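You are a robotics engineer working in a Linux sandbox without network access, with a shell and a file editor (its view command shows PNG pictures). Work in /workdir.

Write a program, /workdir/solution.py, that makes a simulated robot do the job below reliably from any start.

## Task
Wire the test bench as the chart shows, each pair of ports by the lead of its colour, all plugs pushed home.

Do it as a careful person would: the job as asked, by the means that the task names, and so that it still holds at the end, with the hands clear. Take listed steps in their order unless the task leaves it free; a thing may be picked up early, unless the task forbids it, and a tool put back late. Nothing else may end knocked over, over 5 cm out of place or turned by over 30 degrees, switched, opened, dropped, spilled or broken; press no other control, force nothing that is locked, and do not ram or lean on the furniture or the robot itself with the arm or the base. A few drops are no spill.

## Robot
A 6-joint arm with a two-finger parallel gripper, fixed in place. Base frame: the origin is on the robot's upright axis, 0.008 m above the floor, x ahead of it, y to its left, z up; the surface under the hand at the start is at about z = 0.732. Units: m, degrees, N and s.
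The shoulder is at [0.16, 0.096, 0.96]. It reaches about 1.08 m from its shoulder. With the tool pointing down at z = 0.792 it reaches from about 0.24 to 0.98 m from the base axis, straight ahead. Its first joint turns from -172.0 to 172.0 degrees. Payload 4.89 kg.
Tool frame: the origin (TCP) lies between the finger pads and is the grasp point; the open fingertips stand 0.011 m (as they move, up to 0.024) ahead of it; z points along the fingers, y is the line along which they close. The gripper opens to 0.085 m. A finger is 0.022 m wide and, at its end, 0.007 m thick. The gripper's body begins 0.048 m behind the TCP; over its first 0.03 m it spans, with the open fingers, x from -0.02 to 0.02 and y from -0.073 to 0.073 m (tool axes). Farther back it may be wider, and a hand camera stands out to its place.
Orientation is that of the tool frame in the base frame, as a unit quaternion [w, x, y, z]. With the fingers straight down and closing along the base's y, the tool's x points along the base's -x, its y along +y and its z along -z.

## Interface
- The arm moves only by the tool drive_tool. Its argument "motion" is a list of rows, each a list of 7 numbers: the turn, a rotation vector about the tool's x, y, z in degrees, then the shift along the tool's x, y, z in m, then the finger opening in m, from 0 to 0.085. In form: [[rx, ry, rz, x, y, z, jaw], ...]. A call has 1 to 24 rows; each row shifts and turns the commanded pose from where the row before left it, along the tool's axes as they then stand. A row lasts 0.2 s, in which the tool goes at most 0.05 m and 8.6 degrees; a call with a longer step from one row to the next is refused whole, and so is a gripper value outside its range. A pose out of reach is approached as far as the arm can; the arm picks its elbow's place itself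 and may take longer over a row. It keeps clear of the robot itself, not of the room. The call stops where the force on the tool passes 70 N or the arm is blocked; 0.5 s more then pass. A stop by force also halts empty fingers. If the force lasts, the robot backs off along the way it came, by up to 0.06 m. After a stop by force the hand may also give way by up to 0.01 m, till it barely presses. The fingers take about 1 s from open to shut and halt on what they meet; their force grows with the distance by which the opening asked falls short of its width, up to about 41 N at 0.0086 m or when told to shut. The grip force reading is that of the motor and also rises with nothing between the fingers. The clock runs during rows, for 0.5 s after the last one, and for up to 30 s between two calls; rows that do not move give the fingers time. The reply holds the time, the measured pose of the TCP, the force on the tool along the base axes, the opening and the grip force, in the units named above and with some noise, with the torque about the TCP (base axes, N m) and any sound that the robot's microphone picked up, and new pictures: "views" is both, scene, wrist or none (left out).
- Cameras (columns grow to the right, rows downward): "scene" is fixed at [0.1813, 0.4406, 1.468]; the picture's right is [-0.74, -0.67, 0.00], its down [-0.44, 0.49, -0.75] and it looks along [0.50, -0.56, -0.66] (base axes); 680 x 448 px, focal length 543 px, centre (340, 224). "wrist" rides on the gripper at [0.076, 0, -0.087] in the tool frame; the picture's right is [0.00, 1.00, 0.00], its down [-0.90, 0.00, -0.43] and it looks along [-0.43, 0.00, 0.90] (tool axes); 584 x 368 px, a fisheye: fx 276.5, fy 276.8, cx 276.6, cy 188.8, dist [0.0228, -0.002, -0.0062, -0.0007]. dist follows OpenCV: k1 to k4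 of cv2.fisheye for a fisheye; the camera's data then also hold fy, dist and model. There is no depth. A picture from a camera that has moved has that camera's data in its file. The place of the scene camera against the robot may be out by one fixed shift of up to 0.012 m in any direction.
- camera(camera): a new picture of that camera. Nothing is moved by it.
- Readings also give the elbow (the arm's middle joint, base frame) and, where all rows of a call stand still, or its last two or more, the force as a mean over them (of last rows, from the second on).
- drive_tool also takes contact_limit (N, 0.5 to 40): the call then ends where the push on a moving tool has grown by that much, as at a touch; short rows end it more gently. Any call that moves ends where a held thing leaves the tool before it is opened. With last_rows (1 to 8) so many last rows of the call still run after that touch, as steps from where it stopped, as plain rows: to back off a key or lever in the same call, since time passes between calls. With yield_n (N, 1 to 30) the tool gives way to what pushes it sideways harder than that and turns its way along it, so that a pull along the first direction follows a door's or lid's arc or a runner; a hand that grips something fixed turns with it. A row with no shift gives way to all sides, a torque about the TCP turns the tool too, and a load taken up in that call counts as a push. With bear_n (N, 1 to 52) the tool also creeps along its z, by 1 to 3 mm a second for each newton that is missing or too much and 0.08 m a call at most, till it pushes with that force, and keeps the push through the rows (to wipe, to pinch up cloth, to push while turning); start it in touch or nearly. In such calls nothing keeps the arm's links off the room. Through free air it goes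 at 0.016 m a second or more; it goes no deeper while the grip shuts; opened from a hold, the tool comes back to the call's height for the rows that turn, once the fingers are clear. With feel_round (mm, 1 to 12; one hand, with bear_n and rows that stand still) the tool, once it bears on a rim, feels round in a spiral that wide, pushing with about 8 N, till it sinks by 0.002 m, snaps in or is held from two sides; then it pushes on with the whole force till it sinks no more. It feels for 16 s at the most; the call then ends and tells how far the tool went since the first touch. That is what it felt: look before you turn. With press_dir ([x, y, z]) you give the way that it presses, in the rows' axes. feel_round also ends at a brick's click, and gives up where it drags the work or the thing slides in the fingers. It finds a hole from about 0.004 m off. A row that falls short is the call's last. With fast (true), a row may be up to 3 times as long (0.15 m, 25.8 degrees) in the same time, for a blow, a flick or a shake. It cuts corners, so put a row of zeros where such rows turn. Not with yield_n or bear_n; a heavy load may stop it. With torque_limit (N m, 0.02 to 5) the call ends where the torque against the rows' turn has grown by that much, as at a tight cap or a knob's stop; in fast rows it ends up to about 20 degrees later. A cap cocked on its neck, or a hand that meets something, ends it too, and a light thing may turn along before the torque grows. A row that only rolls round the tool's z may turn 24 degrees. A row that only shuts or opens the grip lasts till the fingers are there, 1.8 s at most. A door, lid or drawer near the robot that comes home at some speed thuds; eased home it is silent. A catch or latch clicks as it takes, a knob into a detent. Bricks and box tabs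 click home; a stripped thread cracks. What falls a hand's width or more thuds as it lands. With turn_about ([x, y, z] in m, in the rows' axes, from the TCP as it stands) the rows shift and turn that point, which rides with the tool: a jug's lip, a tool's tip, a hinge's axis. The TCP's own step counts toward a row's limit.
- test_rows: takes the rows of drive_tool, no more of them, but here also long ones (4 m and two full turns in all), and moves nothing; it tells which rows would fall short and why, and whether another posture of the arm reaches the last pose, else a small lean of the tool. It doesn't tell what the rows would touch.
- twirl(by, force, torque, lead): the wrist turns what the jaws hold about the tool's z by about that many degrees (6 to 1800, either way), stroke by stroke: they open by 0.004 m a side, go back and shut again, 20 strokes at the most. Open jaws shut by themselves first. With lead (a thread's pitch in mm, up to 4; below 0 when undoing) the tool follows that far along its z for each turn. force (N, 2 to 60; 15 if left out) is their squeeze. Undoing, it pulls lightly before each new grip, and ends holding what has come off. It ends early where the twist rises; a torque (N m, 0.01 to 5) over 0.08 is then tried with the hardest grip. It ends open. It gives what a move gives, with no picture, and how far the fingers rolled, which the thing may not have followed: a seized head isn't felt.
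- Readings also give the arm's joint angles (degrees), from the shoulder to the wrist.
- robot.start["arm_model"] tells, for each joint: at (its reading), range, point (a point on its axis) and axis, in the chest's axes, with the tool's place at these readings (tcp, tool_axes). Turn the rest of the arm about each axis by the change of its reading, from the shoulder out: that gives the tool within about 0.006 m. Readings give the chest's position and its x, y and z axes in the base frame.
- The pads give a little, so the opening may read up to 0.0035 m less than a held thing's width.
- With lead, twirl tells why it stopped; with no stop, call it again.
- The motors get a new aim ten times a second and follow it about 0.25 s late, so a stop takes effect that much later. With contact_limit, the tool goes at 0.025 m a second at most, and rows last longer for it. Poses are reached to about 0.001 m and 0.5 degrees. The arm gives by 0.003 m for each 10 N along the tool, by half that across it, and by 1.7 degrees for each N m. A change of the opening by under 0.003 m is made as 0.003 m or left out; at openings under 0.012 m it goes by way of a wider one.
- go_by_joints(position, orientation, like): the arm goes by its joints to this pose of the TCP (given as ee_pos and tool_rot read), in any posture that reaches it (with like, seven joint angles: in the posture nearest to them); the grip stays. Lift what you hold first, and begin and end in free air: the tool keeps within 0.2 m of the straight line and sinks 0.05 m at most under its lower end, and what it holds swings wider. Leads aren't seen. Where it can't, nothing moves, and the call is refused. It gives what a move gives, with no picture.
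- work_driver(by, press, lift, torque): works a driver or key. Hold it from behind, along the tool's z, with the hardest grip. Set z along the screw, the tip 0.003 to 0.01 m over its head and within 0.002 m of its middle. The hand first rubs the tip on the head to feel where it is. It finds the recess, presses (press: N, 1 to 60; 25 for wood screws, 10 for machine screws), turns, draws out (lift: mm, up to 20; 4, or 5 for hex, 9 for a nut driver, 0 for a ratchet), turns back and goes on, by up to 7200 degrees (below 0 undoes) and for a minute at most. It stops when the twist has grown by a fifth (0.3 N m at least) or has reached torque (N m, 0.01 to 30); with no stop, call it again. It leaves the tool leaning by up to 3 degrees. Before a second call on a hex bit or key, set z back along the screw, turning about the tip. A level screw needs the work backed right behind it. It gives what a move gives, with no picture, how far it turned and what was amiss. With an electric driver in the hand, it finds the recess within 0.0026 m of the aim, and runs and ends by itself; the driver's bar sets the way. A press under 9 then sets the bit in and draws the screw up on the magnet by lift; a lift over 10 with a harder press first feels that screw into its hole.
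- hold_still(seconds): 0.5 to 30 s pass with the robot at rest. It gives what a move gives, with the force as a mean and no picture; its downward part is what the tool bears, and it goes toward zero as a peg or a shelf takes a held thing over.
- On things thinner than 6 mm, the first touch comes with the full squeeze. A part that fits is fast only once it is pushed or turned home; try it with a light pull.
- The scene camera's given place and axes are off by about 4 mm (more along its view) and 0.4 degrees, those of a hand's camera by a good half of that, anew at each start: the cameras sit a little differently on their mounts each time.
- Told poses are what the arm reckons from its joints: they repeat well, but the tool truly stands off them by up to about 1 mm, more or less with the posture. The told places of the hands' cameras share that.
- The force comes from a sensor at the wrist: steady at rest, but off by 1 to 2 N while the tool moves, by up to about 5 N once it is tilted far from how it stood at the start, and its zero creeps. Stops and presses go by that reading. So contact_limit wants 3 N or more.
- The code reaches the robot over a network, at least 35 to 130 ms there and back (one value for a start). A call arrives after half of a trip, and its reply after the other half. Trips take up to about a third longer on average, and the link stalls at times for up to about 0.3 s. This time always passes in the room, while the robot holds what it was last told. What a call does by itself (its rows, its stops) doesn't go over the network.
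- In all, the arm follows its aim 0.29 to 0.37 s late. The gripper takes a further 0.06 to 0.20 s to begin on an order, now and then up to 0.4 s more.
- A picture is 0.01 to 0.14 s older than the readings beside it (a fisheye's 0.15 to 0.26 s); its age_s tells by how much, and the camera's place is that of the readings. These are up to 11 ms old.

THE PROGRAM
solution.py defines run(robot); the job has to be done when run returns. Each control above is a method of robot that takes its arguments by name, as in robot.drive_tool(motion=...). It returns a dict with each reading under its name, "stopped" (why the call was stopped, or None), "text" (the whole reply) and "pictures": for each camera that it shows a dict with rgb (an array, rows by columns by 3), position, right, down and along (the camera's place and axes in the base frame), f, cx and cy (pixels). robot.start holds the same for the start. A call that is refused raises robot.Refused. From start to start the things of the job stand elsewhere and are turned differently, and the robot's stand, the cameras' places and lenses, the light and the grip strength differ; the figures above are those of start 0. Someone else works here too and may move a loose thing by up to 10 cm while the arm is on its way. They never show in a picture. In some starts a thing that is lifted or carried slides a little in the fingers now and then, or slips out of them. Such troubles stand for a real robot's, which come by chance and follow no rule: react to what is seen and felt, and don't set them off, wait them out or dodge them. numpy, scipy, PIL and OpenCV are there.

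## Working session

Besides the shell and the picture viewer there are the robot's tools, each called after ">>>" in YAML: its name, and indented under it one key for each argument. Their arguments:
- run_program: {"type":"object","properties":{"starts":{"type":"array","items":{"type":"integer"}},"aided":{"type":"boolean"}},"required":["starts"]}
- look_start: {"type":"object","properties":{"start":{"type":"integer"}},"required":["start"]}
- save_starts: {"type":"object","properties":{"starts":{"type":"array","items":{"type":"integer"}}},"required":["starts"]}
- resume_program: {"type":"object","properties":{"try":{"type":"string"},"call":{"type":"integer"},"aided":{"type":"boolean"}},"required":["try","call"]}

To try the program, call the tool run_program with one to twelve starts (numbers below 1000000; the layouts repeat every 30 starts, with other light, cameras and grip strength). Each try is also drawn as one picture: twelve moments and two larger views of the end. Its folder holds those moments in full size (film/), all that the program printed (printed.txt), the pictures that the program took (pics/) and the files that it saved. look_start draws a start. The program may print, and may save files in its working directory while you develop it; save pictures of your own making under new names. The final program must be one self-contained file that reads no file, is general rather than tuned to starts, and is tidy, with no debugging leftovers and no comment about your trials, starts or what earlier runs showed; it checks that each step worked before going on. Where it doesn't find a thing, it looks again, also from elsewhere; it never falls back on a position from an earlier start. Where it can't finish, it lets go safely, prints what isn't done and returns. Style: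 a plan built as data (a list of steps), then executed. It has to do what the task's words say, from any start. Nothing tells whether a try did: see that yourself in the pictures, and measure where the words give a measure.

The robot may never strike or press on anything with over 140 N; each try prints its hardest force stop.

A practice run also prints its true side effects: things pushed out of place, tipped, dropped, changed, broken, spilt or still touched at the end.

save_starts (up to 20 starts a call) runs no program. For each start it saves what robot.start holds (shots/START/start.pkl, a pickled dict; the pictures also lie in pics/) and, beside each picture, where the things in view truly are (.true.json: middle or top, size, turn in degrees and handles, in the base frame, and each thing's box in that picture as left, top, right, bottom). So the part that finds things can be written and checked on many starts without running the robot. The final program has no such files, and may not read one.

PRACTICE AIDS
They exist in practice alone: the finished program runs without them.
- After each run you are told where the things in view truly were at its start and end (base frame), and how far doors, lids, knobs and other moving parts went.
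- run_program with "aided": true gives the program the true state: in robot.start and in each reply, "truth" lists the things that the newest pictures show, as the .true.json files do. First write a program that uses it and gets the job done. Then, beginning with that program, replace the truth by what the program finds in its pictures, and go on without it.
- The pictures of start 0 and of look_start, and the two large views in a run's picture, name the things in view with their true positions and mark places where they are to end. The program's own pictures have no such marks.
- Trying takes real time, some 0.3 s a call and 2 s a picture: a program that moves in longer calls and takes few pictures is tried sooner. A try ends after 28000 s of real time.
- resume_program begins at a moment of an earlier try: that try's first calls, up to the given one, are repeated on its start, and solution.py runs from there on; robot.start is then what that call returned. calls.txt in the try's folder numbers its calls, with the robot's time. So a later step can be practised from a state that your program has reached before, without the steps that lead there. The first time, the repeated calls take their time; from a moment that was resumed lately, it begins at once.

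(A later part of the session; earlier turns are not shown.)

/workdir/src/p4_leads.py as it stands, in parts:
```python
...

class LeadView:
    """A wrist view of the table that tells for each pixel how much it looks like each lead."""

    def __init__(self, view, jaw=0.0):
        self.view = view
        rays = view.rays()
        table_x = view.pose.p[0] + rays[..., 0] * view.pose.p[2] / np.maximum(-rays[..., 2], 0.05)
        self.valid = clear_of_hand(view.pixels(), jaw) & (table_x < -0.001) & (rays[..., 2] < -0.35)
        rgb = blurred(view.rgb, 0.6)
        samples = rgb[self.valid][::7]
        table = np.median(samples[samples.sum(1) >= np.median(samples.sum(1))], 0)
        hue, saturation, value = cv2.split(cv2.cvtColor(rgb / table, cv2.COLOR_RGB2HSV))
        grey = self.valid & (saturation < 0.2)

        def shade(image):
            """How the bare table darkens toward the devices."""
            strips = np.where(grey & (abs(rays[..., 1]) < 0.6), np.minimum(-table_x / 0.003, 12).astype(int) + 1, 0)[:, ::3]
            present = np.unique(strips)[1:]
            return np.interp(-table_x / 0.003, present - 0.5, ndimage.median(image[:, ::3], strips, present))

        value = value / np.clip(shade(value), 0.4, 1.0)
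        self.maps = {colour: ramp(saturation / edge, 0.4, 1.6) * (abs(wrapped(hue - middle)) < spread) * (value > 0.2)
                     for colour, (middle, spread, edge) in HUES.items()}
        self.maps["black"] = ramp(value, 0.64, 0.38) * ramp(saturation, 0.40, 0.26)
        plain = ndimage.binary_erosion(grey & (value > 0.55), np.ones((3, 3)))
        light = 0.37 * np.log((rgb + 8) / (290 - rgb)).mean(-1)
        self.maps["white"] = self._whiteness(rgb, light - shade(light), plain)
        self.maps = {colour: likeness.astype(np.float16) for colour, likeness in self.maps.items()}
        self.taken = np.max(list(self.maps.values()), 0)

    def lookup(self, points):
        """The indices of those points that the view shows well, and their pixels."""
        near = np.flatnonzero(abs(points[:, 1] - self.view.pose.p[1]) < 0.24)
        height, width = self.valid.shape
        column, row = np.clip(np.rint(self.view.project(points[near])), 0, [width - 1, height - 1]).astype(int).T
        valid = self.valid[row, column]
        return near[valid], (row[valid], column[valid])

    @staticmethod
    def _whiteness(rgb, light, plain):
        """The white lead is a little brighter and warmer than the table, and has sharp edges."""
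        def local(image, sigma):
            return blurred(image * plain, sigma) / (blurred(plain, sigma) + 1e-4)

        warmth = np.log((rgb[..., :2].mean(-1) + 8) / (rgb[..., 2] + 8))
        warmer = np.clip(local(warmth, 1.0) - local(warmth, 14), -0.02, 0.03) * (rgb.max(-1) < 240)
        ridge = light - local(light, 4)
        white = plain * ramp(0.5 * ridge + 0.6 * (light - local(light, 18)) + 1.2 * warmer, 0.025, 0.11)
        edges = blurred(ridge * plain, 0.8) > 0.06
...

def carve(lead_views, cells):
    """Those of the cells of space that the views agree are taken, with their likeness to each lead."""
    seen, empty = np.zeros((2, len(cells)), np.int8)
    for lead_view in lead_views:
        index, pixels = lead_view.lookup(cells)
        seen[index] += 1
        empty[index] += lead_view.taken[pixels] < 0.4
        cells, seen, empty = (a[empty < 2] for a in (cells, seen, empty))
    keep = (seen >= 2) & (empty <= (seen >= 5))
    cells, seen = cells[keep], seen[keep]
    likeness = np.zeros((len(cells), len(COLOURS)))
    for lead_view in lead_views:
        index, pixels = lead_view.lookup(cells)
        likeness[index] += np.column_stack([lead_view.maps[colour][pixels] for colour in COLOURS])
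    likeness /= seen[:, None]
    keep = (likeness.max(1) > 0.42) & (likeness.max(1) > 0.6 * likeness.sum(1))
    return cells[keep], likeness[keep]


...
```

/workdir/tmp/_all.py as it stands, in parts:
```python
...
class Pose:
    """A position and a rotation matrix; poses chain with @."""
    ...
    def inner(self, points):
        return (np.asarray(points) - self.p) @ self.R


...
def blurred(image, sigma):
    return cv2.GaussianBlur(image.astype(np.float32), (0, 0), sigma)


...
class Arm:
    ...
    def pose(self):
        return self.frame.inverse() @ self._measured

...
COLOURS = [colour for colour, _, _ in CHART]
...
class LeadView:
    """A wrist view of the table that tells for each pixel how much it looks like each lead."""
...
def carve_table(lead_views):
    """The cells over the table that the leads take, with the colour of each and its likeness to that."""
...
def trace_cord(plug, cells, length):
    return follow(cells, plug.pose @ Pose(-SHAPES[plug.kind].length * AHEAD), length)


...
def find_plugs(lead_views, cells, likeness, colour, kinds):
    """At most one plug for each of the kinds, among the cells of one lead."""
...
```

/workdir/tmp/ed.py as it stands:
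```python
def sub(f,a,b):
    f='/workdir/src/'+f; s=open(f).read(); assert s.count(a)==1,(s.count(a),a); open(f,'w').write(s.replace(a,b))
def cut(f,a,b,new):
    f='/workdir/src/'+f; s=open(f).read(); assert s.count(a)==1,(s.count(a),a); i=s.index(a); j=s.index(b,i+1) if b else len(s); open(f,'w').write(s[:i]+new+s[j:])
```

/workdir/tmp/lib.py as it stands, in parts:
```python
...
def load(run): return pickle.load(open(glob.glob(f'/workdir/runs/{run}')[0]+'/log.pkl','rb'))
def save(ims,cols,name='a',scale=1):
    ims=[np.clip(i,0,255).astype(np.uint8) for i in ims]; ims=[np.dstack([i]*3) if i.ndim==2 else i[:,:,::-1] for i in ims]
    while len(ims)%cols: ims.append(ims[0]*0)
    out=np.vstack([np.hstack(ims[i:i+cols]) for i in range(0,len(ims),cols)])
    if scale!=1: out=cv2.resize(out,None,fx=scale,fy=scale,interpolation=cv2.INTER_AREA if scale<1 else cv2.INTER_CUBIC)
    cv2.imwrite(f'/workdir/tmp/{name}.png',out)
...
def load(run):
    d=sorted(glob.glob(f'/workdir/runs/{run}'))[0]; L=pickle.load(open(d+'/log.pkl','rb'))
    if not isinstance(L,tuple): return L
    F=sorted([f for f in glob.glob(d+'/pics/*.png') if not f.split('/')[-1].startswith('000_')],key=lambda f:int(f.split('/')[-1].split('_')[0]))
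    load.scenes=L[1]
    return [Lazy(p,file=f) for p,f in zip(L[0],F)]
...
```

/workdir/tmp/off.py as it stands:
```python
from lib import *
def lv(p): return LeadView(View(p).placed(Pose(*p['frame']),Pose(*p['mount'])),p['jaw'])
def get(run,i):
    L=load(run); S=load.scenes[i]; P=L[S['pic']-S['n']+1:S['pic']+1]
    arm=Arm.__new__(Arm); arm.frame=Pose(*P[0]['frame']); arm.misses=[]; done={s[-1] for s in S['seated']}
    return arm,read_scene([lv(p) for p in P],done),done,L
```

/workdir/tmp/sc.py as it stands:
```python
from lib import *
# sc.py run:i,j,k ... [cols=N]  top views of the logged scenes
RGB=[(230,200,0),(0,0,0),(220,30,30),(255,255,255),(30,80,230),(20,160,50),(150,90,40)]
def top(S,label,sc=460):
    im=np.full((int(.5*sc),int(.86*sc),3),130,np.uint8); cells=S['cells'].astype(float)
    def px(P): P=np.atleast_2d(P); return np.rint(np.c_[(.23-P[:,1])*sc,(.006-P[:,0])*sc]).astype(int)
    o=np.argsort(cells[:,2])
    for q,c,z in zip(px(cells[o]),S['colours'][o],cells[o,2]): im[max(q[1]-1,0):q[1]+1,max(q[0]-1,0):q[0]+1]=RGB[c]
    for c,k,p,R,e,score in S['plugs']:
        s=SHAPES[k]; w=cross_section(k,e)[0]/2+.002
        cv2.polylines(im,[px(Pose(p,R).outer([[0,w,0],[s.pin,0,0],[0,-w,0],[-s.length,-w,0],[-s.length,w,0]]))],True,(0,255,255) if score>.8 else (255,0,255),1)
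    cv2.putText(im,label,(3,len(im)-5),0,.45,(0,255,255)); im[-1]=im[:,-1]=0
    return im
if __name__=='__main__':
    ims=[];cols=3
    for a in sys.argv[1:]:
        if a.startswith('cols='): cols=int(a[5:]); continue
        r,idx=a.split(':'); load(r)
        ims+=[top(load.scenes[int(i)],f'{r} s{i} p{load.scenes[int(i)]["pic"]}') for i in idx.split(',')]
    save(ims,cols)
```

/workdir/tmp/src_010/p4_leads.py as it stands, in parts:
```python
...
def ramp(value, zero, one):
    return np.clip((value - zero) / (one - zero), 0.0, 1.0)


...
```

View /workdir/tmp/a.png

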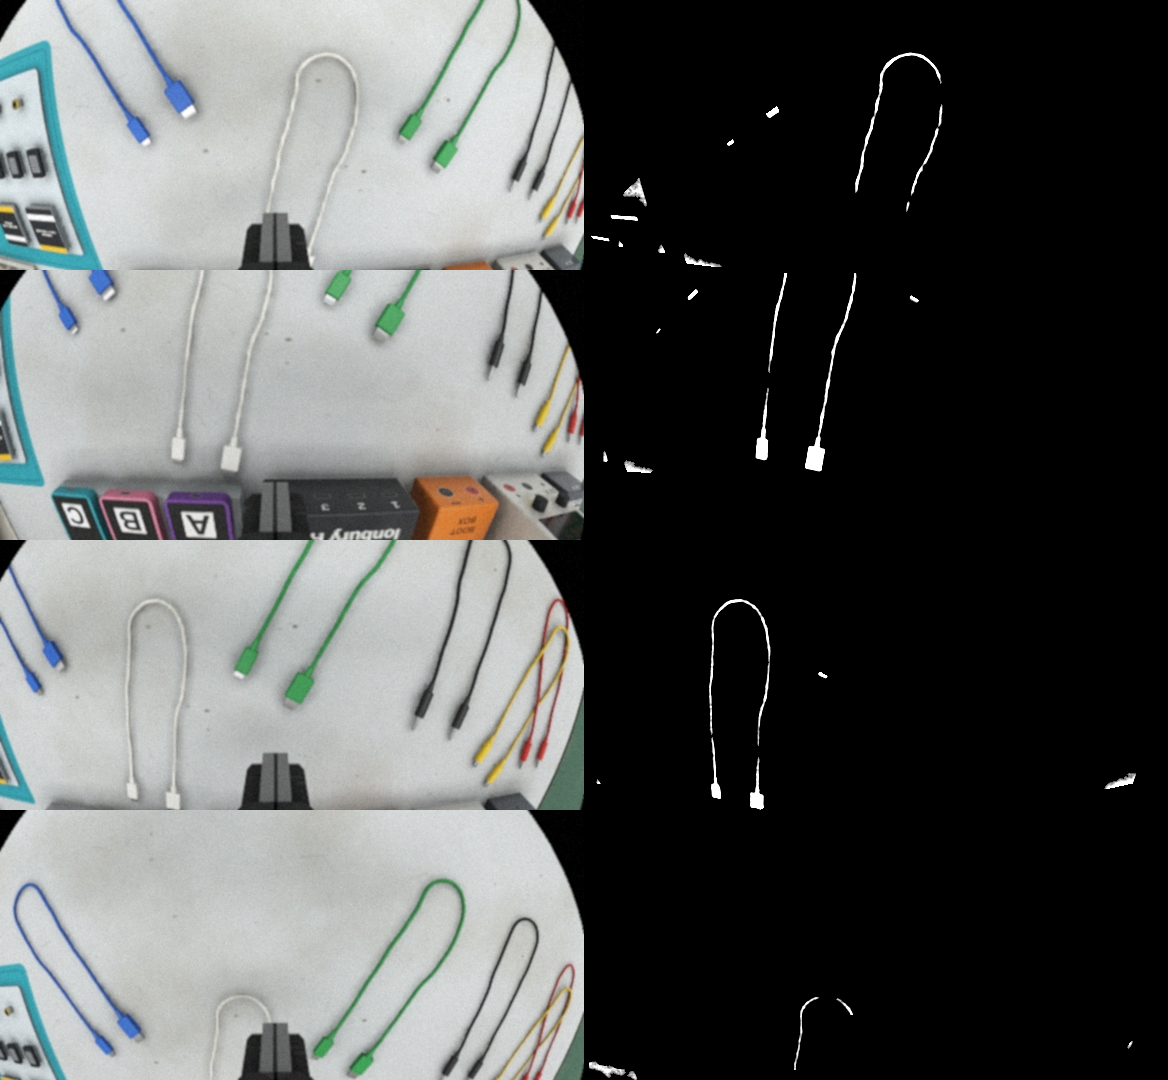

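```bash
cd /workdir/tmp; python3 sc.py 013_start21:19,20,21,22,23,25,26,27,28,29,30,31; grep -v "hover\|down True" ../runs/013_start21/notes.txt | awk '/scene 21 /,/scene 26 /' | cut -c1-150 | awk '!/push/ || NR%3==0'
```

```text
c738 p310 scene 21 views 5 t 1828
c738 p310 STEP black BOOT BOX - 1.00 try 1 plugs 3 4
c740 p312 seen black banana  0.96 [-69.2 18.3 4.5] hd 0 pitch -0.49 err [0.8 0.2 -1.1 0.2 0.0]
c740 p312 grip 0.07 tilt 10.00 [-3.5 -0.0 -1.0] 22.00 z 5.50 -0.00
c746 p313 width 10.80
c752 p313 poke 0.00 4.53 [-0.4 -0.2] [1.7 -0.8 -0.2] 
c755 p313   push [-10.8 -133.4 55.2] [-5.8 -0.2 1.3] 
c758 p313   push [-7.3 -133.3 55.4] [-6.0 -2.9 -0.8] 
c761 p313   push [-5.5 -133.5 55.4] [-8.3 -0.8 1.7] 
c764 p313   push [-4.4 -133.5 55.6] [-15.0 -0.2 0.8] 
c767 p313   push [-2.8 -133.4 55.6] [-19.7 -0.2 1.6] 
c770 p313   push [0.3 -133.4 55.6] [-16.7 -0.1 -0.7] 
c773 p313   push [2.4 -133.2 55.7] [-20.6 -0.4 -0.2] snap
c784 p318 scene 22 views 5 t 1906
c784 p318 STEP black SUPPLY - 1.00 try 1 plugs 2 3
c786 p320 seen black banana  0.96 [-64.7 90.1 4.4] hd 44 pitch -0.09 err [0.4 -0.6 -1.2 -0.3 0.0]
c786 p320 grip 0.23 tilt 26.00 [-3.5 0.0 4.8] 22.00 z 5.50 -0.00
c792 p321 width 10.80
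c797 p321 poke 0.00 4.68 [-0.1 -0.3] [0.1 -0.4 0.0] 
c799 p321   push [-10.6 -0.1 56.0] [-5.1 -0.2 0.9] 
c802 p321   push [-9.5 -0.2 56.3] [-9.1 -0.4 -0.6] 
c805 p321   push [-5.6 -0.0 56.4] [-7.6 0.1 1.1] 
c808 p321   push [-4.8 -0.3 56.7] [-11.0 -0.0 0.5] 
c811 p321   push [-3.6 -0.2 56.4] [-17.7 0.1 1.3] 
c814 p321   push [-1.6 -0.0 56.0] [-21.4 -0.4 0.4] 
c817 p321   push [0.7 -0.3 55.7] [-21.5 -0.5 0.5] 
c820 p321   push [3.6 -0.2 55.6] [-23.2 -0.8 -0.2] 
c823 p321   push [3.8 -0.2 55.9] [-31.5 -1.0 0.6] 
c826 p321   push [4.0 -0.2 56.0] [-41.0 -1.2 2.1] 
c835 p321 FAIL plug_in 1
c840 p326 scene 23 views 5 t 2001
c840 p326 STEP black SUPPLY - 1.00 try 1 plugs 2 3
c842 p328 seen black banana  0.96 [-72.8 86.3 4.3] hd 48 pitch -0.27 err [0.7 0.3 -1.3 -0.1 0.0]
c842 p328 grip 0.23 tilt 26.00 [-3.5 -0.0 4.8] 22.00 z 5.50 -0.00
c848 p329 width 10.80
c853 p329 poke 0.00 3.88 [-0.5 -0.2] [-0.6 -1.3 0.1] 
c855 p329   push [-10.9 -0.4 56.3] [-4.5 -1.3 0.5] 
c858 p329   push [-9.3 -0.6 56.3] [-9.4 -1.2 0.8] 
c861 p329   push [-5.6 -0.7 56.1] [-7.2 -0.7 1.1] 
c864 p329   push [-4.7 -0.6 56.2] [-12.1 -0.9 1.9] 
c867 p329   push [-3.6 -0.7 56.4] [-17.7 -1.0 1.2] 
c870 p329   push [-1.5 -0.8 56.5] [-21.8 -1.6 -0.2] 
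c873 p329   push [1.0 -1.0 56.1] [-22.3 0.2 0.0] 
c876 p329   push [3.6 -1.0 55.7] [-21.5 1.1 0.5] 
c886 p329 FAIL plug_in 2
c892 p335 scene 24 views 6 t 2094
c892 p335 press BOOT BOX - 0.07 0.74 0.00 0.00
c898 p336 width 10.80
c898 p336 UNPLUG
c899 p336 HEARD pop
c932 p360 scene 25 views 24 t 2195
c932 p360 PARK black 0.67 9 to -65 75
c938 p361 width 3.20
c945 p361 HEARD thud
c955 p366 scene 26 views 5 t 2265
```

View /workdir/tmp/a.png

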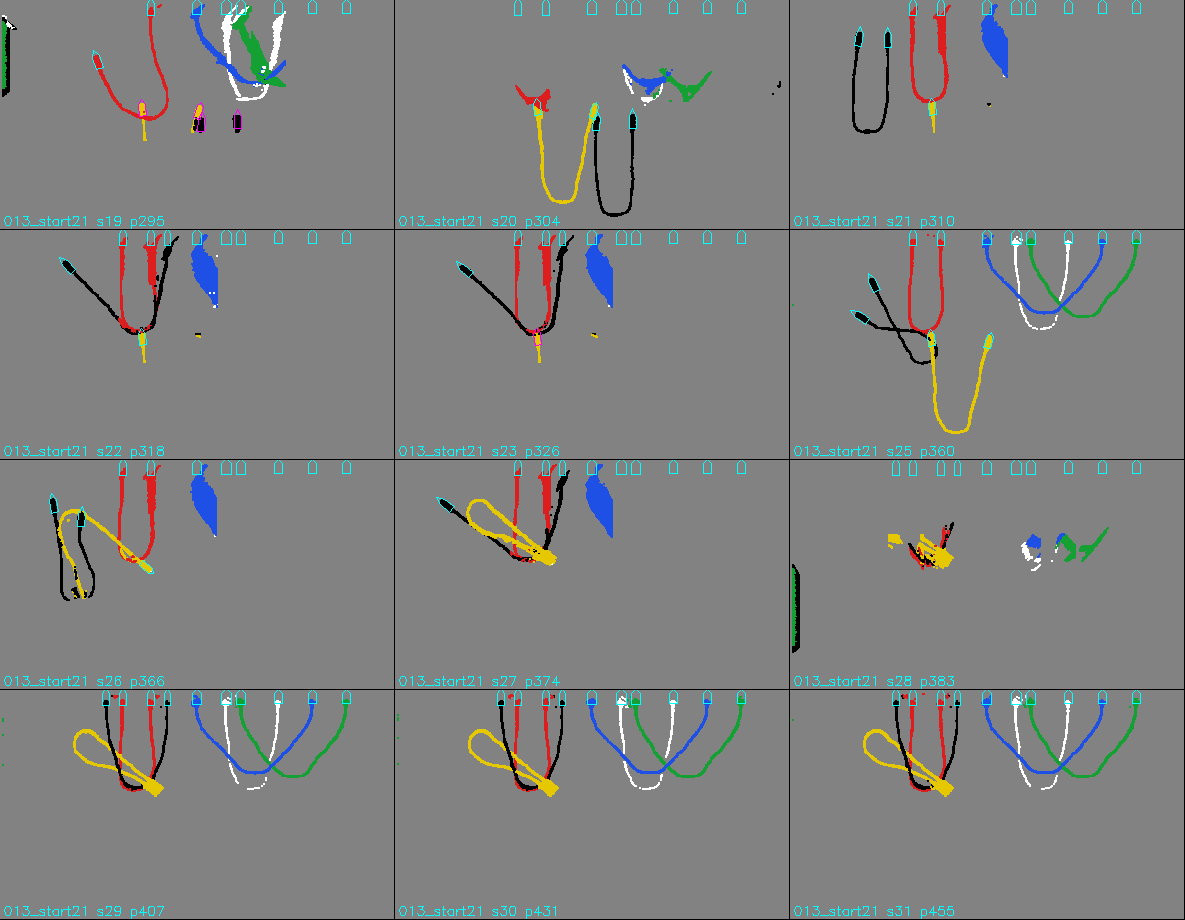

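```bash
cd /workdir/tmp; python3 seat.py '013_*' | cut -c1-200; cat seat.py; cat > f1.py <<'E'
import glob,re,sys
for d in sorted(glob.glob('/workdir/runs/'+sys.argv[1])):
    out=[];cur=None
    for l in open(d+'/notes.txt'):
        if ' STEP ' in l: cur=[l.split('STEP')[1].split('1.00')[0].split(None,1)[1].strip().replace('SUPPLY ','S').replace('BOOT BOX ','B').replace('HUB ','H').replace('PHONE ','').replace('TESTER','T').replace(' 12 V','').replace(' V',''),0,None]; out.append(cur)
        if ' press ' in l: cur=['P',0,None]; out.append(cur)
        if 'push' in l and cur and cur[2] is None:
            a=re.findall(r'\[(.*?)\]',l); cur[1]=max(cur[1],-float(a[1].split()[0]))
            if 'snap' in l: cur[2]=float(a[0].split()[0])
    print(d[-7:],' '.join('%s:%.0f@%s'%tuple(c) for c in out if c[0]!='P' or c[2] is not None))
E
python3 f1.py '01[03]_*'; cat ../build.sh; sed -n 1,30p ../src/exp3.py
```

```text
start13 TV 0.4/0/0; SV 0.7/0/0; S- -0.0/0/0; S+ -0.1/0/0; B+ -0.4/0/0; B- -0.3/0/0; H3 0.9/0/0; H4 1.0/0/0; PA 0.5/0/0; PC 1.1/0/0;
start15 TV 0.7/0/0; SV 0.3/0/0; S- 0.0/0/0; S+ 0.2/0/0; B+ 0.2/0/0; B- -0.6/0/0; H3 1.1/0/0; H4 0.8/0/-3; PA 1.1/0/1; PC 1.5/0/0;
start20 
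start21 S- 0.1/0/-1; S+ 0.4/0/0; B+ 0.6/0/0; B- -0.1/0/0; H3 0.8/0/0; H4 0.7/0/0; PA 1.2/0/1; PC 1.2/0/0;
start22 TV 0.9/0/0; SV 1.2/0/1; S- 0.3/0/0; S+ 0.1/0/0; B+ -0.2/0/0; B- -0.4/0/0; H3 1.3/0/0; H4 1.3/0/0; PA 1.1/0/-1; PC 0.6/0/0;
start24 TV 0.6/0/0; SV 0.2/0/0; S- -0.2/0/0; S+ -0.1/0/0; B+ -0.0/0/0; B- 0.1/0/0; H3 0.3/0/0>1.3/0/1; H4 0.7/0/0; PA 1.2/0/0; PC 1.3/0/0;
start4 TV 0.0/0/0; SV 0.8/0/0; S- -0.2/0/0; S+ -0.6/0/0; B+ -0.5/0/0; B- 0.1/0/0; H3 0.6/0/0; H4 1.0/0/-1; PA 0.4/0/0; PC 0.8/0/0;
start8 TV 0.1/0/0; SV 0.4/0/0; S- -0.1/0/0; S+ -0.1/0/0; B+ -0.2/0/0; B- -0.2/0/0; H3 0.4/0/0; H4 0.5/0/-1; PA 0.5/0/0; PC 0.3/0/0;
from lib import *
# gap (mm) / yaw of seated plugs: first sighting -> last, from the aided truth
for run in sorted(glob.glob('/workdir/runs/'+sys.argv[1])):
  L=load(run.split('/')[-1]); fr=Pose(*L[-1]['frame']); out={}
  for p in L:
    for t in p['truth'] or []:
      if 'plug' in t['name'] and p['tag']=='survey':
        c=fr.inner(t['centre'])
        if abs(c[2]-.034)<.003 and c[0]>-.014:
            n=min(PORTS,key=lambda n:abs(PORTS[n].y-c[1])); s=SHAPES[PORTS[n].kind]
            out.setdefault(n,[]).append((-(c[0]+(s.length-s.pin)/2)*1000,(t['yaw']-heading_of(fr.R[:,0]))%180-90,t['tilt']-90))
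  print(run.split('_')[-1],' '.join('%s %.1f/%d/%d'%(n[0]+n[-1],*out[n][0])+('>%.1f/%d/%d'%out[n][-1] if abs(np.subtract(out[n][0],out[n][-1])/[.6,3,3]).max()>1 else '')+';' for n in PORTS if n in out))
_start1 B- 0.97 try 1 plugs 12 12:10@-0.4 S- 0.99 try 0 plugs 11 11:0@None S- 0.96 try 1 plugs 11 11:17@-1.1 B+ 0.98 try 1 plugs 10 10:20@-0.1 S+ 0.98 try 0 plugs 9 9:0@None S+ 0.98 try 1 plugs 9 9:20@-0.5 T 0.99 try 1 plugs 8 8:14@-0.7 S12 0.99 try 1 plugs 7 7:21@-1.3 H1 0.96 try 0 plugs 6 6:0@None H1 0.95 try 1 plugs 6 6:10@-1.7 B 0.95 try 1 plugs 5 5:12@-2.0 H3 0.96 try 0 plugs 4 4:0@None H3 0.91 try 1 plugs 4 4:8@-2.0 A 0.90 try 1 plugs 3 3:12@-1.3 C 0.95 try 1 plugs 2 2:9@-0.1 H4 0.96 try 1 plugs 1 1:11@-1.3 P:4@2.1 P:5@2.1 P:4@2.1 P:2@2.0 P:5@2.1 P:2@2.0 P:4@2.0 P:0@2.0 P:4@2.0 P:4@0.5 P:3@2.0 P:5@2.0
start14 T 0.97 try 0 plugs 12 12:0@None T 0.98 try 1 plugs 12 12:18@-0.8 S12 0.92 try 1 plugs 11 11:0@None S12 0.92 try 2 plugs 11 11:20@-0.0 S- 0.94 try 1 plugs 10 10:15@-0.1 B- 0.93 try 1 plugs 9 9:21@-1.1 B+ 0.98 try 1 plugs 8 8:12@-1.3 S+ 0.97 try 1 plugs 7 7:17@-1.5 H3 0.95 try 0 plugs 6 6:0@None H4 0.00 try 1 plugs 5 6:0@None H3 0.92 try 1 plugs 6 6:9@-1.0 A 0.93 try 0 plugs 5 5:0@None A 0.94 try 0 plugs 5 5:0@None A 0.90 try 1 plugs 5 5:20@-0.7 A 0.00 try 2 plugs 4 5:0@None A 0.00 try 3 plugs 4 5:0@None A 0.83 try 4 plugs 5 5:17@-3.6 B 0.94 try 1 plugs 4 4:18@-0.7 H1 0.94 try 1 plugs 3 3:15@-0.7 C 0.93 try 1 plugs 2 2:0@None H4 0.96 try 2 plugs 2 2:21@-1.1 C 0.94 try 2 plugs 1 1:11@-0.8 P:3@2.1 P:3@2.1 P:3@2.0 P:3@2.0 P:3@2.1 P:3@2.0 P:0@2.0 P:3@0.6 P:3@0.5 P:3@0.6 P:3@2.1 P:3@2.0
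start15 B- 0.97 try 1 plugs 12 12:16@-0.6 S- 0.96 try 1 plugs 11 11:21@-0.3 S+ 0.96 try 0 plugs 10 10:0@None S+ 0.99 try 1 plugs 10 10:12@0.2 B+ 0.98 try 0 plugs 9 9:0@None B+ 0.96 try 0 plugs 9 9:0@None B+ 0.94 try 0 plugs 9 9:0@None B+ 0.98 try 1 plugs 9 9:22@0.2 T 0.94 try 1 plugs 8 8:0@None T 0.97 try 2 plugs 8 8:38@3.5 S12 0.91 try 1 plugs 7 7:0@None S12 0.94 try 2 plugs 7 7:0@None S12 0.98 try 3 plugs 7 7:0@None S12 0.99 try 4 plugs 7 7:0@None S12 0.96 try 5 plugs 7 7:0@None S12 0.97 try 6 plugs 7 7:0@None S12 0.98 try 7 plugs 7 7:47@None
_start2 B- 0.96 try 1 plugs 12 12:18@0.1 S- 0.99 try 0 plugs 11 11:0@None S- 0.92 try 1 plugs 10 11:0@None S- 0.86 try 2 plugs 10 11:0@None
start20 B- 0.95 try 1 plugs 12 12:14@-1.0 S- 0.96 try 1 plugs 11 11:21@-0.8 C 0.96 try 1 plugs 10 10:13@-1.4 H4 0.95 try 1 plugs 9 9:15@-0.5 B 0.93 try 1 plugs 8 8:15@-1.0 H1 0.91 try 1 plugs 7 7:0@None H1 0.94 try 2 plugs 7 7:0@None H1 0.95 try 3 plugs 7 7:0@None H1 0.94 try 4 plugs 7 7:0@None T 0.98 try 0 plugs 7 7:0@None B+ 0.99 try 1 plugs 7 7:12@-0.5 S+ 0.97 try 1 plugs 6 6:8@-1.3 T 0.98 try 1 plugs 5 5:8@-0.7 S12 0.97 try 1 plugs 4 4:0@None S12 0.98 try 2 plugs 4 4:23@-1.1 H1 0.94 try 5 plugs 3 3:0@None B 0.78 try 2 plugs 3 12:11@-2.9 T 0.92 try 2 plugs 11 11:8@-1.1 S12 0.97 try 3 plugs 10 10:21@-1.9 S- 0.67 try 2 plugs 9 9:21@-1.0 B- 0.63 try 2 plugs 8 8:12@-1.2 S+ 0.96 try 2 plugs 7 7:10@-0.6 B+ 0.95 try 2 plugs 6 6:12@-0.8 H4 0.94 try 2 plugs 5 5:13@-1.1 C 0.89 try 2 plugs 4 4:12@-1.2 H1 0.93 try 6 plugs 3 3:0@None
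start22 C 0.96 try 1 plugs 12 12:15@-0.5 H4 0.95 try 1 plugs 11 11:18@-0.8 A 0.89 try 1 plugs 10 10:14@-0.4 H3 0.77 try 1 plugs 9 9:0@None H3 0.90 try 2 plugs 9 9:9@-1.7 H1 0.93 try 1 plugs 8 8:12@-0.7 B 0.94 try 1 plugs 7 7:0@None B 0.96 try 2 plugs 7 7:12@-0.4 B- 0.89 try 1 plugs 6 6:22@2.4 S- 0.99 try 0 plugs 5 5:0@None S- 0.92 try 0 plugs 5 5:0@None S- 0.96 try 0 plugs 5 5:0@None S- 0.94 try 1 plugs 5 5:18@-1.1 T 0.99 try 0 plugs 4 4:0@None S+ 0.99 try 1 plugs 4 4:10@-0.3 B+ 0.98 try 0 plugs 3 3:0@None B+ 0.99 try 1 plugs 3 3:15@-0.7 T 0.99 try 1 plugs 2 2:13@-0.5 S12 0.94 try 1 plugs 1 1:0@None
start24 B- 0.97 try 1 plugs 12 12:8@-0.0 S- 0.99 try 0 plugs 11 11:0@None S- 0.99 try 0 plugs 11 11:0@None S- 0.96 try 1 plugs 11 11:9@-0.1 B+ 0.99 try 1 plugs 10 10:11@-0.6 S+ 0.99 try 1 plugs 9 9:8@-0.2 T 0.97 try 1 plugs 8 8:9@-0.2 S12 0.96 try 1 plugs 7 7:0@None S12 0.97 try 2 plugs 7 7:0@None S12 0.96 try 3 plugs 7 7:0@None S12 0.96 try 4 plugs 7 7:11@0.2 H3 0.94 try 0 plugs 6 6:0@None H3 0.91 try 1 plugs 6 6:10@-0.9 A 0.84 try 1 plugs 5 5:0@None B 0.91 try 1 plugs 3 9:14@-2.4 S- 0.60 try 2 plugs 8 8:8@-1.6 S+ 0.97 try 2 plugs 7 7:8@-0.8 H1 0.94 try 0 plugs 6 6:0@None H1 0.80 try 0 plugs 6 6:0@None H1 0.73 try 0 plugs 6 6:0@None H1 0.00 try 1 plugs 1 10:0@None H1 0.92 try 2 plugs 10 10:11@-1.1 A 0.74 try 2 plugs 9 9:0@None B 0.77 try 2 plugs 10 10:27@1.1 A 0.79 try 3 plugs 9 9:0@None T 0.95 try 2 plugs 9 9:9@-0.5
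_start4 B- 0.96 try 1 plugs 12 12:21@2.0 S- 0.99 try 0 plugs 11 11:0@None S- 0.97 try 1 plugs 11 11:21@-0.1 S12 0.99 try 1 plugs 10 10:17@-0.1 T 0.98 try 0 plugs 9 9:0@None T 0.99 try 1 plugs 9 9:13@-0.3 B+ 0.98 try 1 plugs 8 8:10@-0.9 S+ 0.99 try 1 plugs 7 7:0@None S+ 0.99 try 2 plugs 7 7:11@-0.9 A 0.90 try 1 plugs 6 6:15@-0.4 H3 0.96 try 0 plugs 5 5:0@None H3 0.92 try 1 plugs 5 5:11@-1.2 H4 0.96 try 1 plugs 4 4:14@-0.8 C 0.95 try 1 plugs 3 3:13@-1.2 H1 0.96 try 1 plugs 2 2:15@-0.4 B 0.83 try 1 plugs 1 1:0@None B 0.86 try 2 plugs 1 1:0@None B 0.82 try 3 plugs 1 1:0@None B 0.90 try 4 plugs 1 1:0@None B 0.86 try 5 plugs 1 1:0@None B 0.86 try 6 plugs 1 1:0@None B 0.88 try 7 plugs 1 1:0@None B 0.87 try 8 plugs 1 1:0@None B 0.85 try 9 plugs 1 1:0@None B 0.85 try 10 plugs 1 1:0@None B 0.88 try 11 plugs 1 1:0@None
_start6 A 0.90 try 1 plugs 12 12:15@-1.9 H3 0.96 try 0 plugs 11 11:0@None H3 0.92 try 1 plugs 11 11:17@-0.6 B+ 0.98 try 1 plugs 10 10:16@0.3 S+ 0.99 try 0 plugs 9 9:0@None S+ 0.97 try 1 plugs 9 9:9@-1.0 T 0.84 try 0 plugs 8 8:0@None T 0.98 try 1 plugs 8 8:10@-0.1 S12 0.98 try 1 plugs 7 7:17@-0.8 S- 0.95 try 1 plugs 6 6:20@1.4 B- 0.87 try 1 plugs 5 5:0@None B- 0.94 try 2 plugs 5 5:15@-0.4 C 0.95 try 0 plugs 4 4:0@None C 0.96 try 1 plugs 4 4:21@0.1 H4 0.96 try 1 plugs 3 3:14@-0.8 H1 0.95 try 1 plugs 2 2:14@-1.5 B 0.88 try 1 plugs 1 1:0@None B 0.93 try 2 plugs 1 1:11@-1.9 P:4@2.1 P:5@2.1 P:2@2.0 P:5@2.1 P:0@2.0 P:5@2.1 P:4@2.1 P:0@0.5 P:3@2.0 P:4@0.7 P:3@2.1 P:4@2.1
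_start8 S+ 0.99 try 0 plugs 12 12:0@None S+ 0.99 try 1 plugs 12 12:0@None
start13 H3:15@-1.5 A:12@-1.1 H4:9@-1.0 C:17@0.1 B:12@-0.5 H1:11@-1.5 B+:9@-0.3 S+:18@-0.0 B-:10@-0.6 S-:21@-0.7 S12:16@-1.2 T:19@-0.9
start15 H3:10@-1.2 A:12@-0.8 H4:20@-0.5 C:11@-0.8 B:14@-0.3 H1:18@0.2 B+:13@0.1 S+:21@-0.3 B-:17@-0.4 S-:21@1.0 S12:11@-0.4 T:18@-0.8
start20 
start21 H3:12@-2.0 A:13@-1.5 H4:8@-0.9 C:10@-1.9 B:18@-0.1 H1:16@-1.0 B+:19@0.6 S+:13@-0.0 B-:23@1.9 S-:41@None S-:23@None B-:22@2.1 S-:21@0.2
start22 H3:10@-1.4 A:16@0.0 H4:17@-1.1 C:16@0.2 B:12@-0.7 H1:9@-1.6 B+:10@-0.7 S+:13@-0.5 B-:21@0.7 S-:17@-1.2 S12:21@2.7 T:12@-1.9
start24 H3:9@-0.5 A:14@-1.5 H4:12@-0.8 C:10@-1.5 B:16@-1.0 H1:14@-1.9 B+:10@-1.1 S+:8@-1.2 B-:9@-1.0 S-:8@-1.1 S12:9@-1.0 T:8@-1.0
_start4 H3:11@-1.1 A:20@0.5 H4:17@-0.0 C:11@-0.9 B:11@-0.2 H1:18@-0.4 B+:11@-0.7 S+:10@-0.7 B-:21@-0.7 S-:20@-0.0 S12:19@-0.9 T:14@-0.6
_start8 H3:14@-1.0 A:10@-1.3 H4:12@-1.4 C:16@-0.3 B:10@-0.8 H1:15@-0.4 B+:10@-0.3 S+:11@-0.3 B-:17@1.4 S-:17@0.0 S12:11@-0.9 T:19@-1.1
#!/bin/bash
# build.sh dev | final   (lines marked #D are development only)
cd /workdir
if [ "$1" = final ]; then cat src/p?_*.py | grep -v '#D$' > solution.py; else cat src/p?_*.py src/dev.py $2 > solution.py; fi
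python3 -m py_compile solution.py && wc -l solution.py

import os
START = int(os.getcwd().split('start')[-1])
LANES = np.linspace(0.13, -0.51, 6)
def survey(arm, steps, done, rows=1):
    views = []; TAG[0] = 'survey'
    for places in [TABLE_LOOKS[0], [(-0.33 if i % 2 else -0.25, y) for i, y in enumerate(np.linspace(-0.56, 0.17, 10))]][:rows]:
        if abs(places[0][1] - arm.pose.p[1]) > abs(places[-1][1] - arm.pose.p[1]): places = places[::-1]
        views += [LeadView(look_from(arm, Pose([x, y, 0.15], hand_down()))) for x, y in places]
    scene = read_scene(views, steps, done); keep_scene(scene, steps, done); return scene

def cord_line(scene, colour):
    lines = [np.array([pose.p for pose in trace_cord(plug, scene, 0.22)]).reshape(-1, 3) for plug in scene.plugs if plug.colour == colour]
    return np.vstack([np.zeros((0, 3))] + [np.linspace(line[:-1], line[1:], 8, endpoint=False).reshape(-1, 3) for line in lines])

def burden(scene, colour, others):
    own, total = cord_line(scene, colour), 0.0
    for other in others:
        if other == colour or not len(own): continue
        crossings = own[distances(own, cord_line(scene, other)) < 0.001] * [1, 1, 0] + 0.006 * UP
        if len(crossings):
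            near = sorted(scene.views, key=lambda v: np.linalg.norm(v.view.pose.p - crossings.mean(0)))[:6]
            theirs, mine = (sum(v.view.sample(crossings[None], (v.maps[c] * v.valid).astype(np.float32)).mean() for v in near) for c in (other, colour))
            total += ramp(theirs - mine, -0.5, 0.5)
    return total

def bend_grip(arm, scene, colour):
    plugs = [p for p in scene.plugs if p.colour == colour]; grips = []
    if not plugs: return None, None
    ends = np.mean([p.pose.p for p in plugs], 0); solids = other_plugs(plugs[0], scene)
```

```bash
cd /workdir/tmp; cat ed.py; cat > w2.py <<'E'
from off import *
import sc
# white detection on first scenes
ims=[]
for run in sorted(glob.glob('/workdir/runs/01[023]_*')):
    run=run.split('/')[-1]
    if len(sys.argv)>1 and not any(a in run+'.' for a in sys.argv[1:]): continue
    try: L=load(run); S=load.scenes[0]
    except Exception as e: print(run,e); continue
    P=L[S['pic']-S['n']+1:S['pic']+1]; V=[lv(p) for p in P]
    cells,colours,lk=carve_table(V); own=colours=='white'
    plugs=find_plugs(V,cells[own],lk[own],'white',['USB-A','USB-C'])
    tr=[trace_cord(p,cells[own],.42) for p in plugs]
    print(run,len(V),own.sum(),[(p.kind,round(p.score,2),len(t)*8,int(np.median([q.p[2] for q in t] or [0])*1e4)/10) for p,t in zip(plugs,tr)],'table',np.median(V[3].view.rgb[V[3].valid],0),flush=True)
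    ims.append(sc.top(dict(cells=cells,colours=np.array([COLOURS.index(c) for c in colours]),plugs=[(p.colour,p.kind,p.pose.p,p.pose.R,p.on_edge,p.score) for p in plugs]),run,345))
save(ims,4)
E
time python3 w2.py
```

```text
def sub(f,a,b):
    f='/workdir/src/'+f; s=open(f).read(); assert s.count(a)==1,(s.count(a),a); open(f,'w').write(s.replace(a,b))
def cut(f,a,b,new):
    f='/workdir/src/'+f; s=open(f).read(); assert s.count(a)==1,(s.count(a),a); i=s.index(a); j=s.index(b,i+1) if b else len(s); open(f,'w').write(s[:i]+new+s[j:])
010_start1 11 1577 [('USB-A', 0.9, 408, 4.4), ('USB-C', 0.89, 408, 4.4)] table [190. 190. 190.]
010_start14 11 1343 [('USB-A', 0.92, 120, 7.6), ('USB-C', 0.89, 120, 5.0)] table [195. 208. 214.]
010_start15 [Errno 2] No such file or directory: '/workdir/runs/010_start15/log.pkl'
010_start2 [Errno 2] No such file or directory: '/workdir/runs/010_start2/log.pkl'
010_start20 11 1282 [('USB-A', 0.92, 408, 4.0), ('USB-C', 0.9, 408, 4.3)] table [195. 198. 196.]
010_start22 11 2209 [('USB-C', 0.9, 168, 7.2), ('USB-A', 0.88, 184, 3.8)] table [239. 232. 222.]
010_start24 11 1929 [('USB-A', 0.91, 168, 4.2), ('USB-C', 0.75, 40, 4.9)] table [228. 225. 214.]
010_start4 11 1484 [('USB-A', 0.9, 136, 6.8), ('USB-C', 0.89, 104, 10.8)] table [208. 216. 224.]
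010_start6 11 1120 [('USB-A', 0.91, 160, 4.5), ('USB-C', 0.9, 152, 4.5)] table [151. 154. 154.]
010_start8 [Errno 2] No such file or directory: '/workdir/runs/010_start8/log.pkl'
012_start14 21 1255 [('USB-A', 0.92, 344, 5.9)] table [195. 208. 214.]
012_start15 21 803 [('USB-A', 0.91, 408, 3.8), ('USB-C', 0.65, 408, 3.8)] table [207. 205. 205.]
012_start2 21 1500 [('USB-A', 0.88, 408, 4.0), ('USB-C', 0.88, 408, 4.0)] table [204. 211. 219.]
012_start22 21 1431 [('USB-C', 0.89, 408, 4.7), ('USB-A', 0.88, 408, 4.6)] table [239. 232. 222.]
012_start4 21 1337 [('USB-A', 0.9, 408, 7.1), ('USB-C', 0.9, 408, 7.1)] table [208. 216. 224.]
013_start13 24 1342 [('USB-C', 0.88, 408, 4.3), ('USB-A', 0.88, 408, 4.4)] table [181. 183. 193.]
013_start15 24 849 [('USB-A', 0.9, 408, 3.9), ('USB-C', 0.69, 304, 3.6)] table [194. 193. 193.]
013_start20 24 1376 [('USB-A', 0.78, 32, 6.2), ('USB-C', 0.76, 8, 5.4)] table [206. 209. 207.]
013_start21 24 968 [('USB-A', 0.9, 408, 4.0), ('USB-C', 0.89, 408, 4.0)] table [182. 190. 189.]
013_start22 24 1826 [('USB-A', 0.87, 80, 4.0), ('USB-C', 0.85, 288, 6.1)] table [235. 228. 218.]
013_start24 24 1616 [('USB-A', 0.91, 208, 4.4), ('USB-C', 0.74, 40, 5.0)] table [214. 211. 201.]
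013_start4 24 1491 [('USB-A', 0.9, 408, 7.0), ('USB-C', 0.89, 408, 7.1)] table [212. 219. 228.]
013_start8 24 1336 [('USB-A', 0.92, 232, 5.8), ('USB-C', 0.9, 408, 4.3)] table [188. 194. 198.]
real	1m33.702s
user	1m31.850s
sys	0m0.592s
```

```bash
cd /workdir/tmp; cat > w3.py <<'E'
from off import *
ims=[]
old=LeadView._whiteness
def spy(rgb,light,plain):
    spy.a=(rgb,light,plain); return old(rgb,light,plain)
LeadView._whiteness=staticmethod(spy)
for run,at in (('013_start20',[-.35,-.2]),('013_start15',None),('013_start24',None),('013_start22',None)):
    L=load(run); S=load.scenes[0]; P=L[S['pic']-S['n']+1:S['pic']+1]
    if at is None: at=np.mean([p[2][:2] for p in S['plugs'] if p[0]=='white'],0)+[-.2,.1]
    p=min(P,key=lambda p:np.linalg.norm(Pose(*p['frame']).inner(p['position'])[:2]-at)); v=lv(p); rgb,light,plain=spy.a
    def local(image, sigma): return blurred(image * plain, sigma) / (blurred(plain, sigma) + 1e-4)
    r=(local(light,.7)-local(light,3))*plain
    print(run,np.percentile(r[plain],[1,16,50,84,99]).round(3))
    ims+=[np.dstack([128+r*1500,128+r*1500,(128+r*1500)*(1-v.maps['white'].astype(float))])[:265],v.view.rgb[:265]]
save(ims,2)
E
python3 w3.py
```

```text
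013_start20 [-0.066 -0.007  0.001  0.009  0.028]
013_start15 [-0.085 -0.004  0.001  0.005  0.05 ]
013_start24 [-0.125 -0.01   0.001  0.013  0.057]
013_start22 [-0.101 -0.005  0.001  0.008  0.05 ]
```

View /workdir/tmp/a.png

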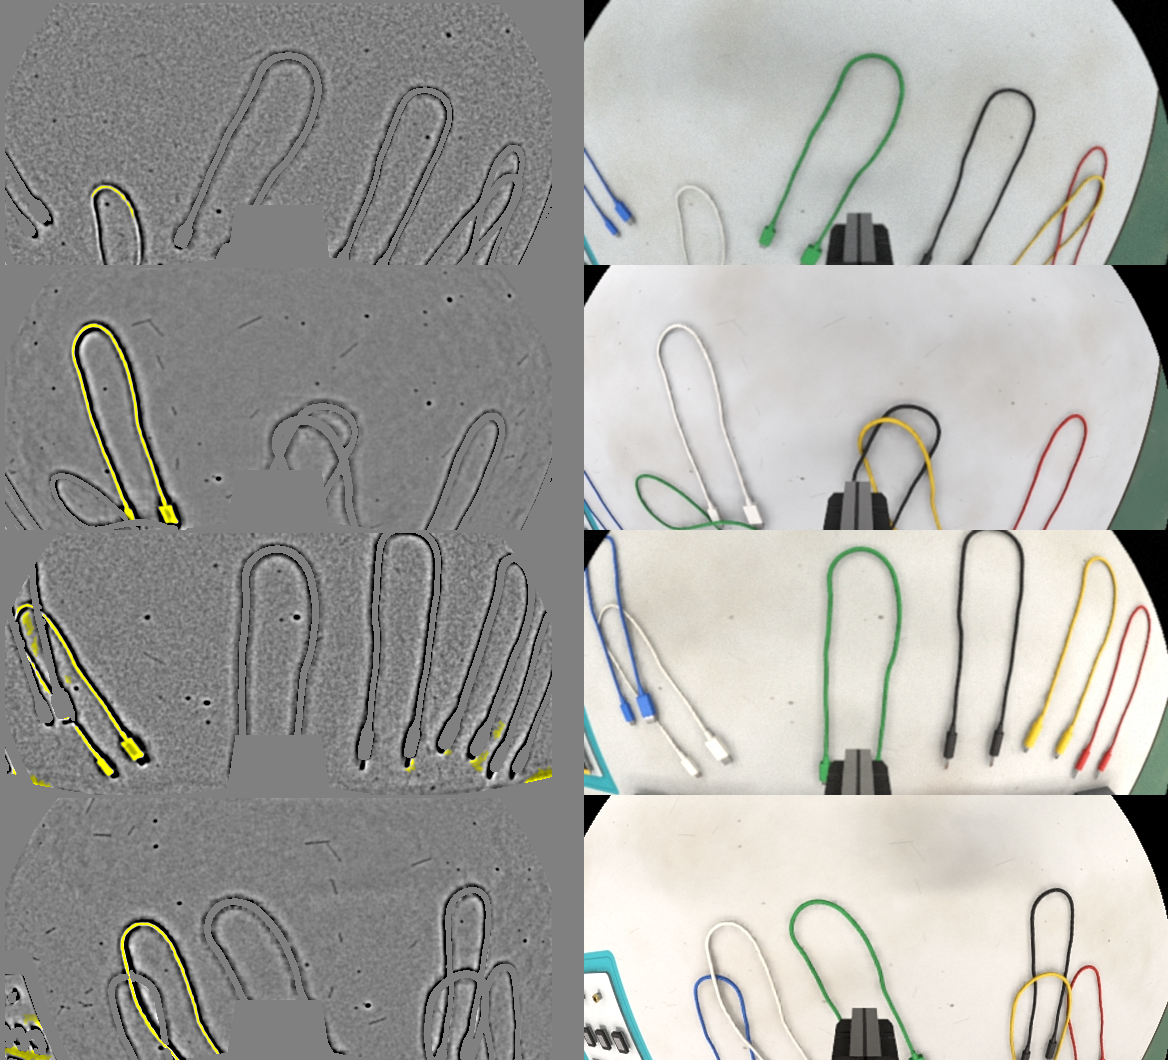

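```bash
cd /workdir/tmp; cp -r ../src src_013; cat > e1.py <<'E'
from ed import *
cut('p4_leads.py','''        self.maps["white"] = self._whiteness''','''    def lookup''','''        streaks = bright_streaks(light - shade(light), plain)
        self.maps["white"] = np.maximum(whiteness(rgb, light - shade(light), plain), 0.7 * streaks)
        self.maps = {colour: likeness.astype(np.float16) for colour, likeness in self.maps.items()}
        self.taken = np.max(list(self.maps.values()), 0)
        self.empty = (self.taken < 0.4) & ~ndimage.binary_dilation(streaks > 0.3)

''')
cut('p4_leads.py','''
    @staticmethod
    def _whiteness''','''

def carve(''','')
sub('p4_leads.py','''class LeadView:''','''def local_mean(image, mask, sigma):
    return blurred(image * mask, sigma) / (blurred(mask, sigma) + 1e-4)


def whiteness(rgb, light, plain):
    """The white lead is a little brighter and warmer than the table, and has sharp edges."""
    warmth = np.log((rgb[..., :2].mean(-1) + 8) / (rgb[..., 2] + 8))
    warmer = local_mean(warmth, plain, 1.0) - local_mean(warmth, plain, 14)
    warmer = np.clip(warmer, -0.02, 0.03) * (rgb.max(-1) < 240)
    ridge, brighter = (light - local_mean(light, plain, sigma) for sigma in (4, 18))
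    white = plain * ramp(0.5 * ridge + 0.6 * brighter + 1.2 * warmer, 0.025, 0.11)
    edges = (blurred(ridge * plain, 0.8) > 0.06) & (white > 0.9)
    return white * ndimage.binary_dilation(ndimage.binary_dilation(edges, iterations=20, mask=white > 0.5))


def bright_streaks(light, plain):
    """Even where it is as dull as the table, the white cord stands out from the shadow on both its sides."""
    ridge = local_mean(light, plain, 0.7) - local_mean(light, plain, 3)
    grain = max(1.5 * np.median(abs(ridge[plain])), 0.007)
    return ramp(ridge / grain, 1.5, 4.0) * ndimage.binary_erosion(plain, iterations=3)


class LeadView:''')
sub('p4_leads.py','lead_view.taken[pixels] < 0.4\n','lead_view.empty[pixels]\n')
E
python3 e1.py; python3 w2.py 012_ 013_ 010_start6 010_start1. 010_start24
```

```text
010_start1 11 2773 [('USB-A', 0.91, 408, 5.0), ('USB-C', 0.89, 408, 4.9)] table [190. 190. 190.]
010_start24 11 2982 [('USB-A', 0.92, 168, 4.5), ('USB-C', 0.75, 40, 5.2)] table [228. 225. 214.]
010_start6 11 2092 [('USB-A', 0.92, 160, 4.5), ('USB-C', 0.91, 160, 4.3)] table [151. 154. 154.]
012_start14 21 3024 [('USB-A', 0.92, 408, 6.1), ('USB-C', 0.87, 408, 5.8)] table [195. 208. 214.]
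012_start15 21 2080 [('USB-A', 0.92, 408, 4.0), ('USB-C', 0.69, 408, 4.1)] table [207. 205. 205.]
012_start2 21 2704 [('USB-A', 0.88, 408, 4.3), ('USB-C', 0.88, 408, 4.3)] table [204. 211. 219.]
012_start22 21 3441 [('USB-A', 0.89, 408, 5.9), ('USB-C', 0.89, 408, 5.8)] table [239. 232. 222.]
012_start4 21 2469 [('USB-A', 0.91, 408, 7.2), ('USB-C', 0.9, 408, 7.3)] table [208. 216. 224.]
013_start13 24 2950 [('USB-C', 0.89, 408, 4.4), ('USB-A', 0.89, 408, 4.4)] table [181. 183. 193.]
013_start15 24 2079 [('USB-A', 0.91, 408, 4.1), ('USB-C', 0.69, 408, 4.1)] table [194. 193. 193.]
013_start20 24 2425 [('USB-A', 0.93, 408, 4.8), ('USB-C', 0.91, 408, 4.8)] table [206. 209. 207.]
013_start21 24 2152 [('USB-A', 0.9, 408, 4.3), ('USB-C', 0.89, 408, 4.3)] table [182. 190. 189.]
013_start22 24 4131 [('USB-A', 0.88, 408, 5.7), ('USB-C', 0.86, 408, 5.4)] table [235. 228. 218.]
013_start24 24 2682 [('USB-A', 0.92, 208, 4.3), ('USB-C', 0.75, 40, 5.1)] table [214. 211. 201.]
013_start4 24 2546 [('USB-A', 0.91, 408, 7.1), ('USB-C', 0.89, 408, 7.1)] table [212. 219. 228.]
013_start8 24 2805 [('USB-A', 0.92, 80, 6.8), ('USB-C', 0.91, 408, 5.2)] table [188. 194. 198.]
```

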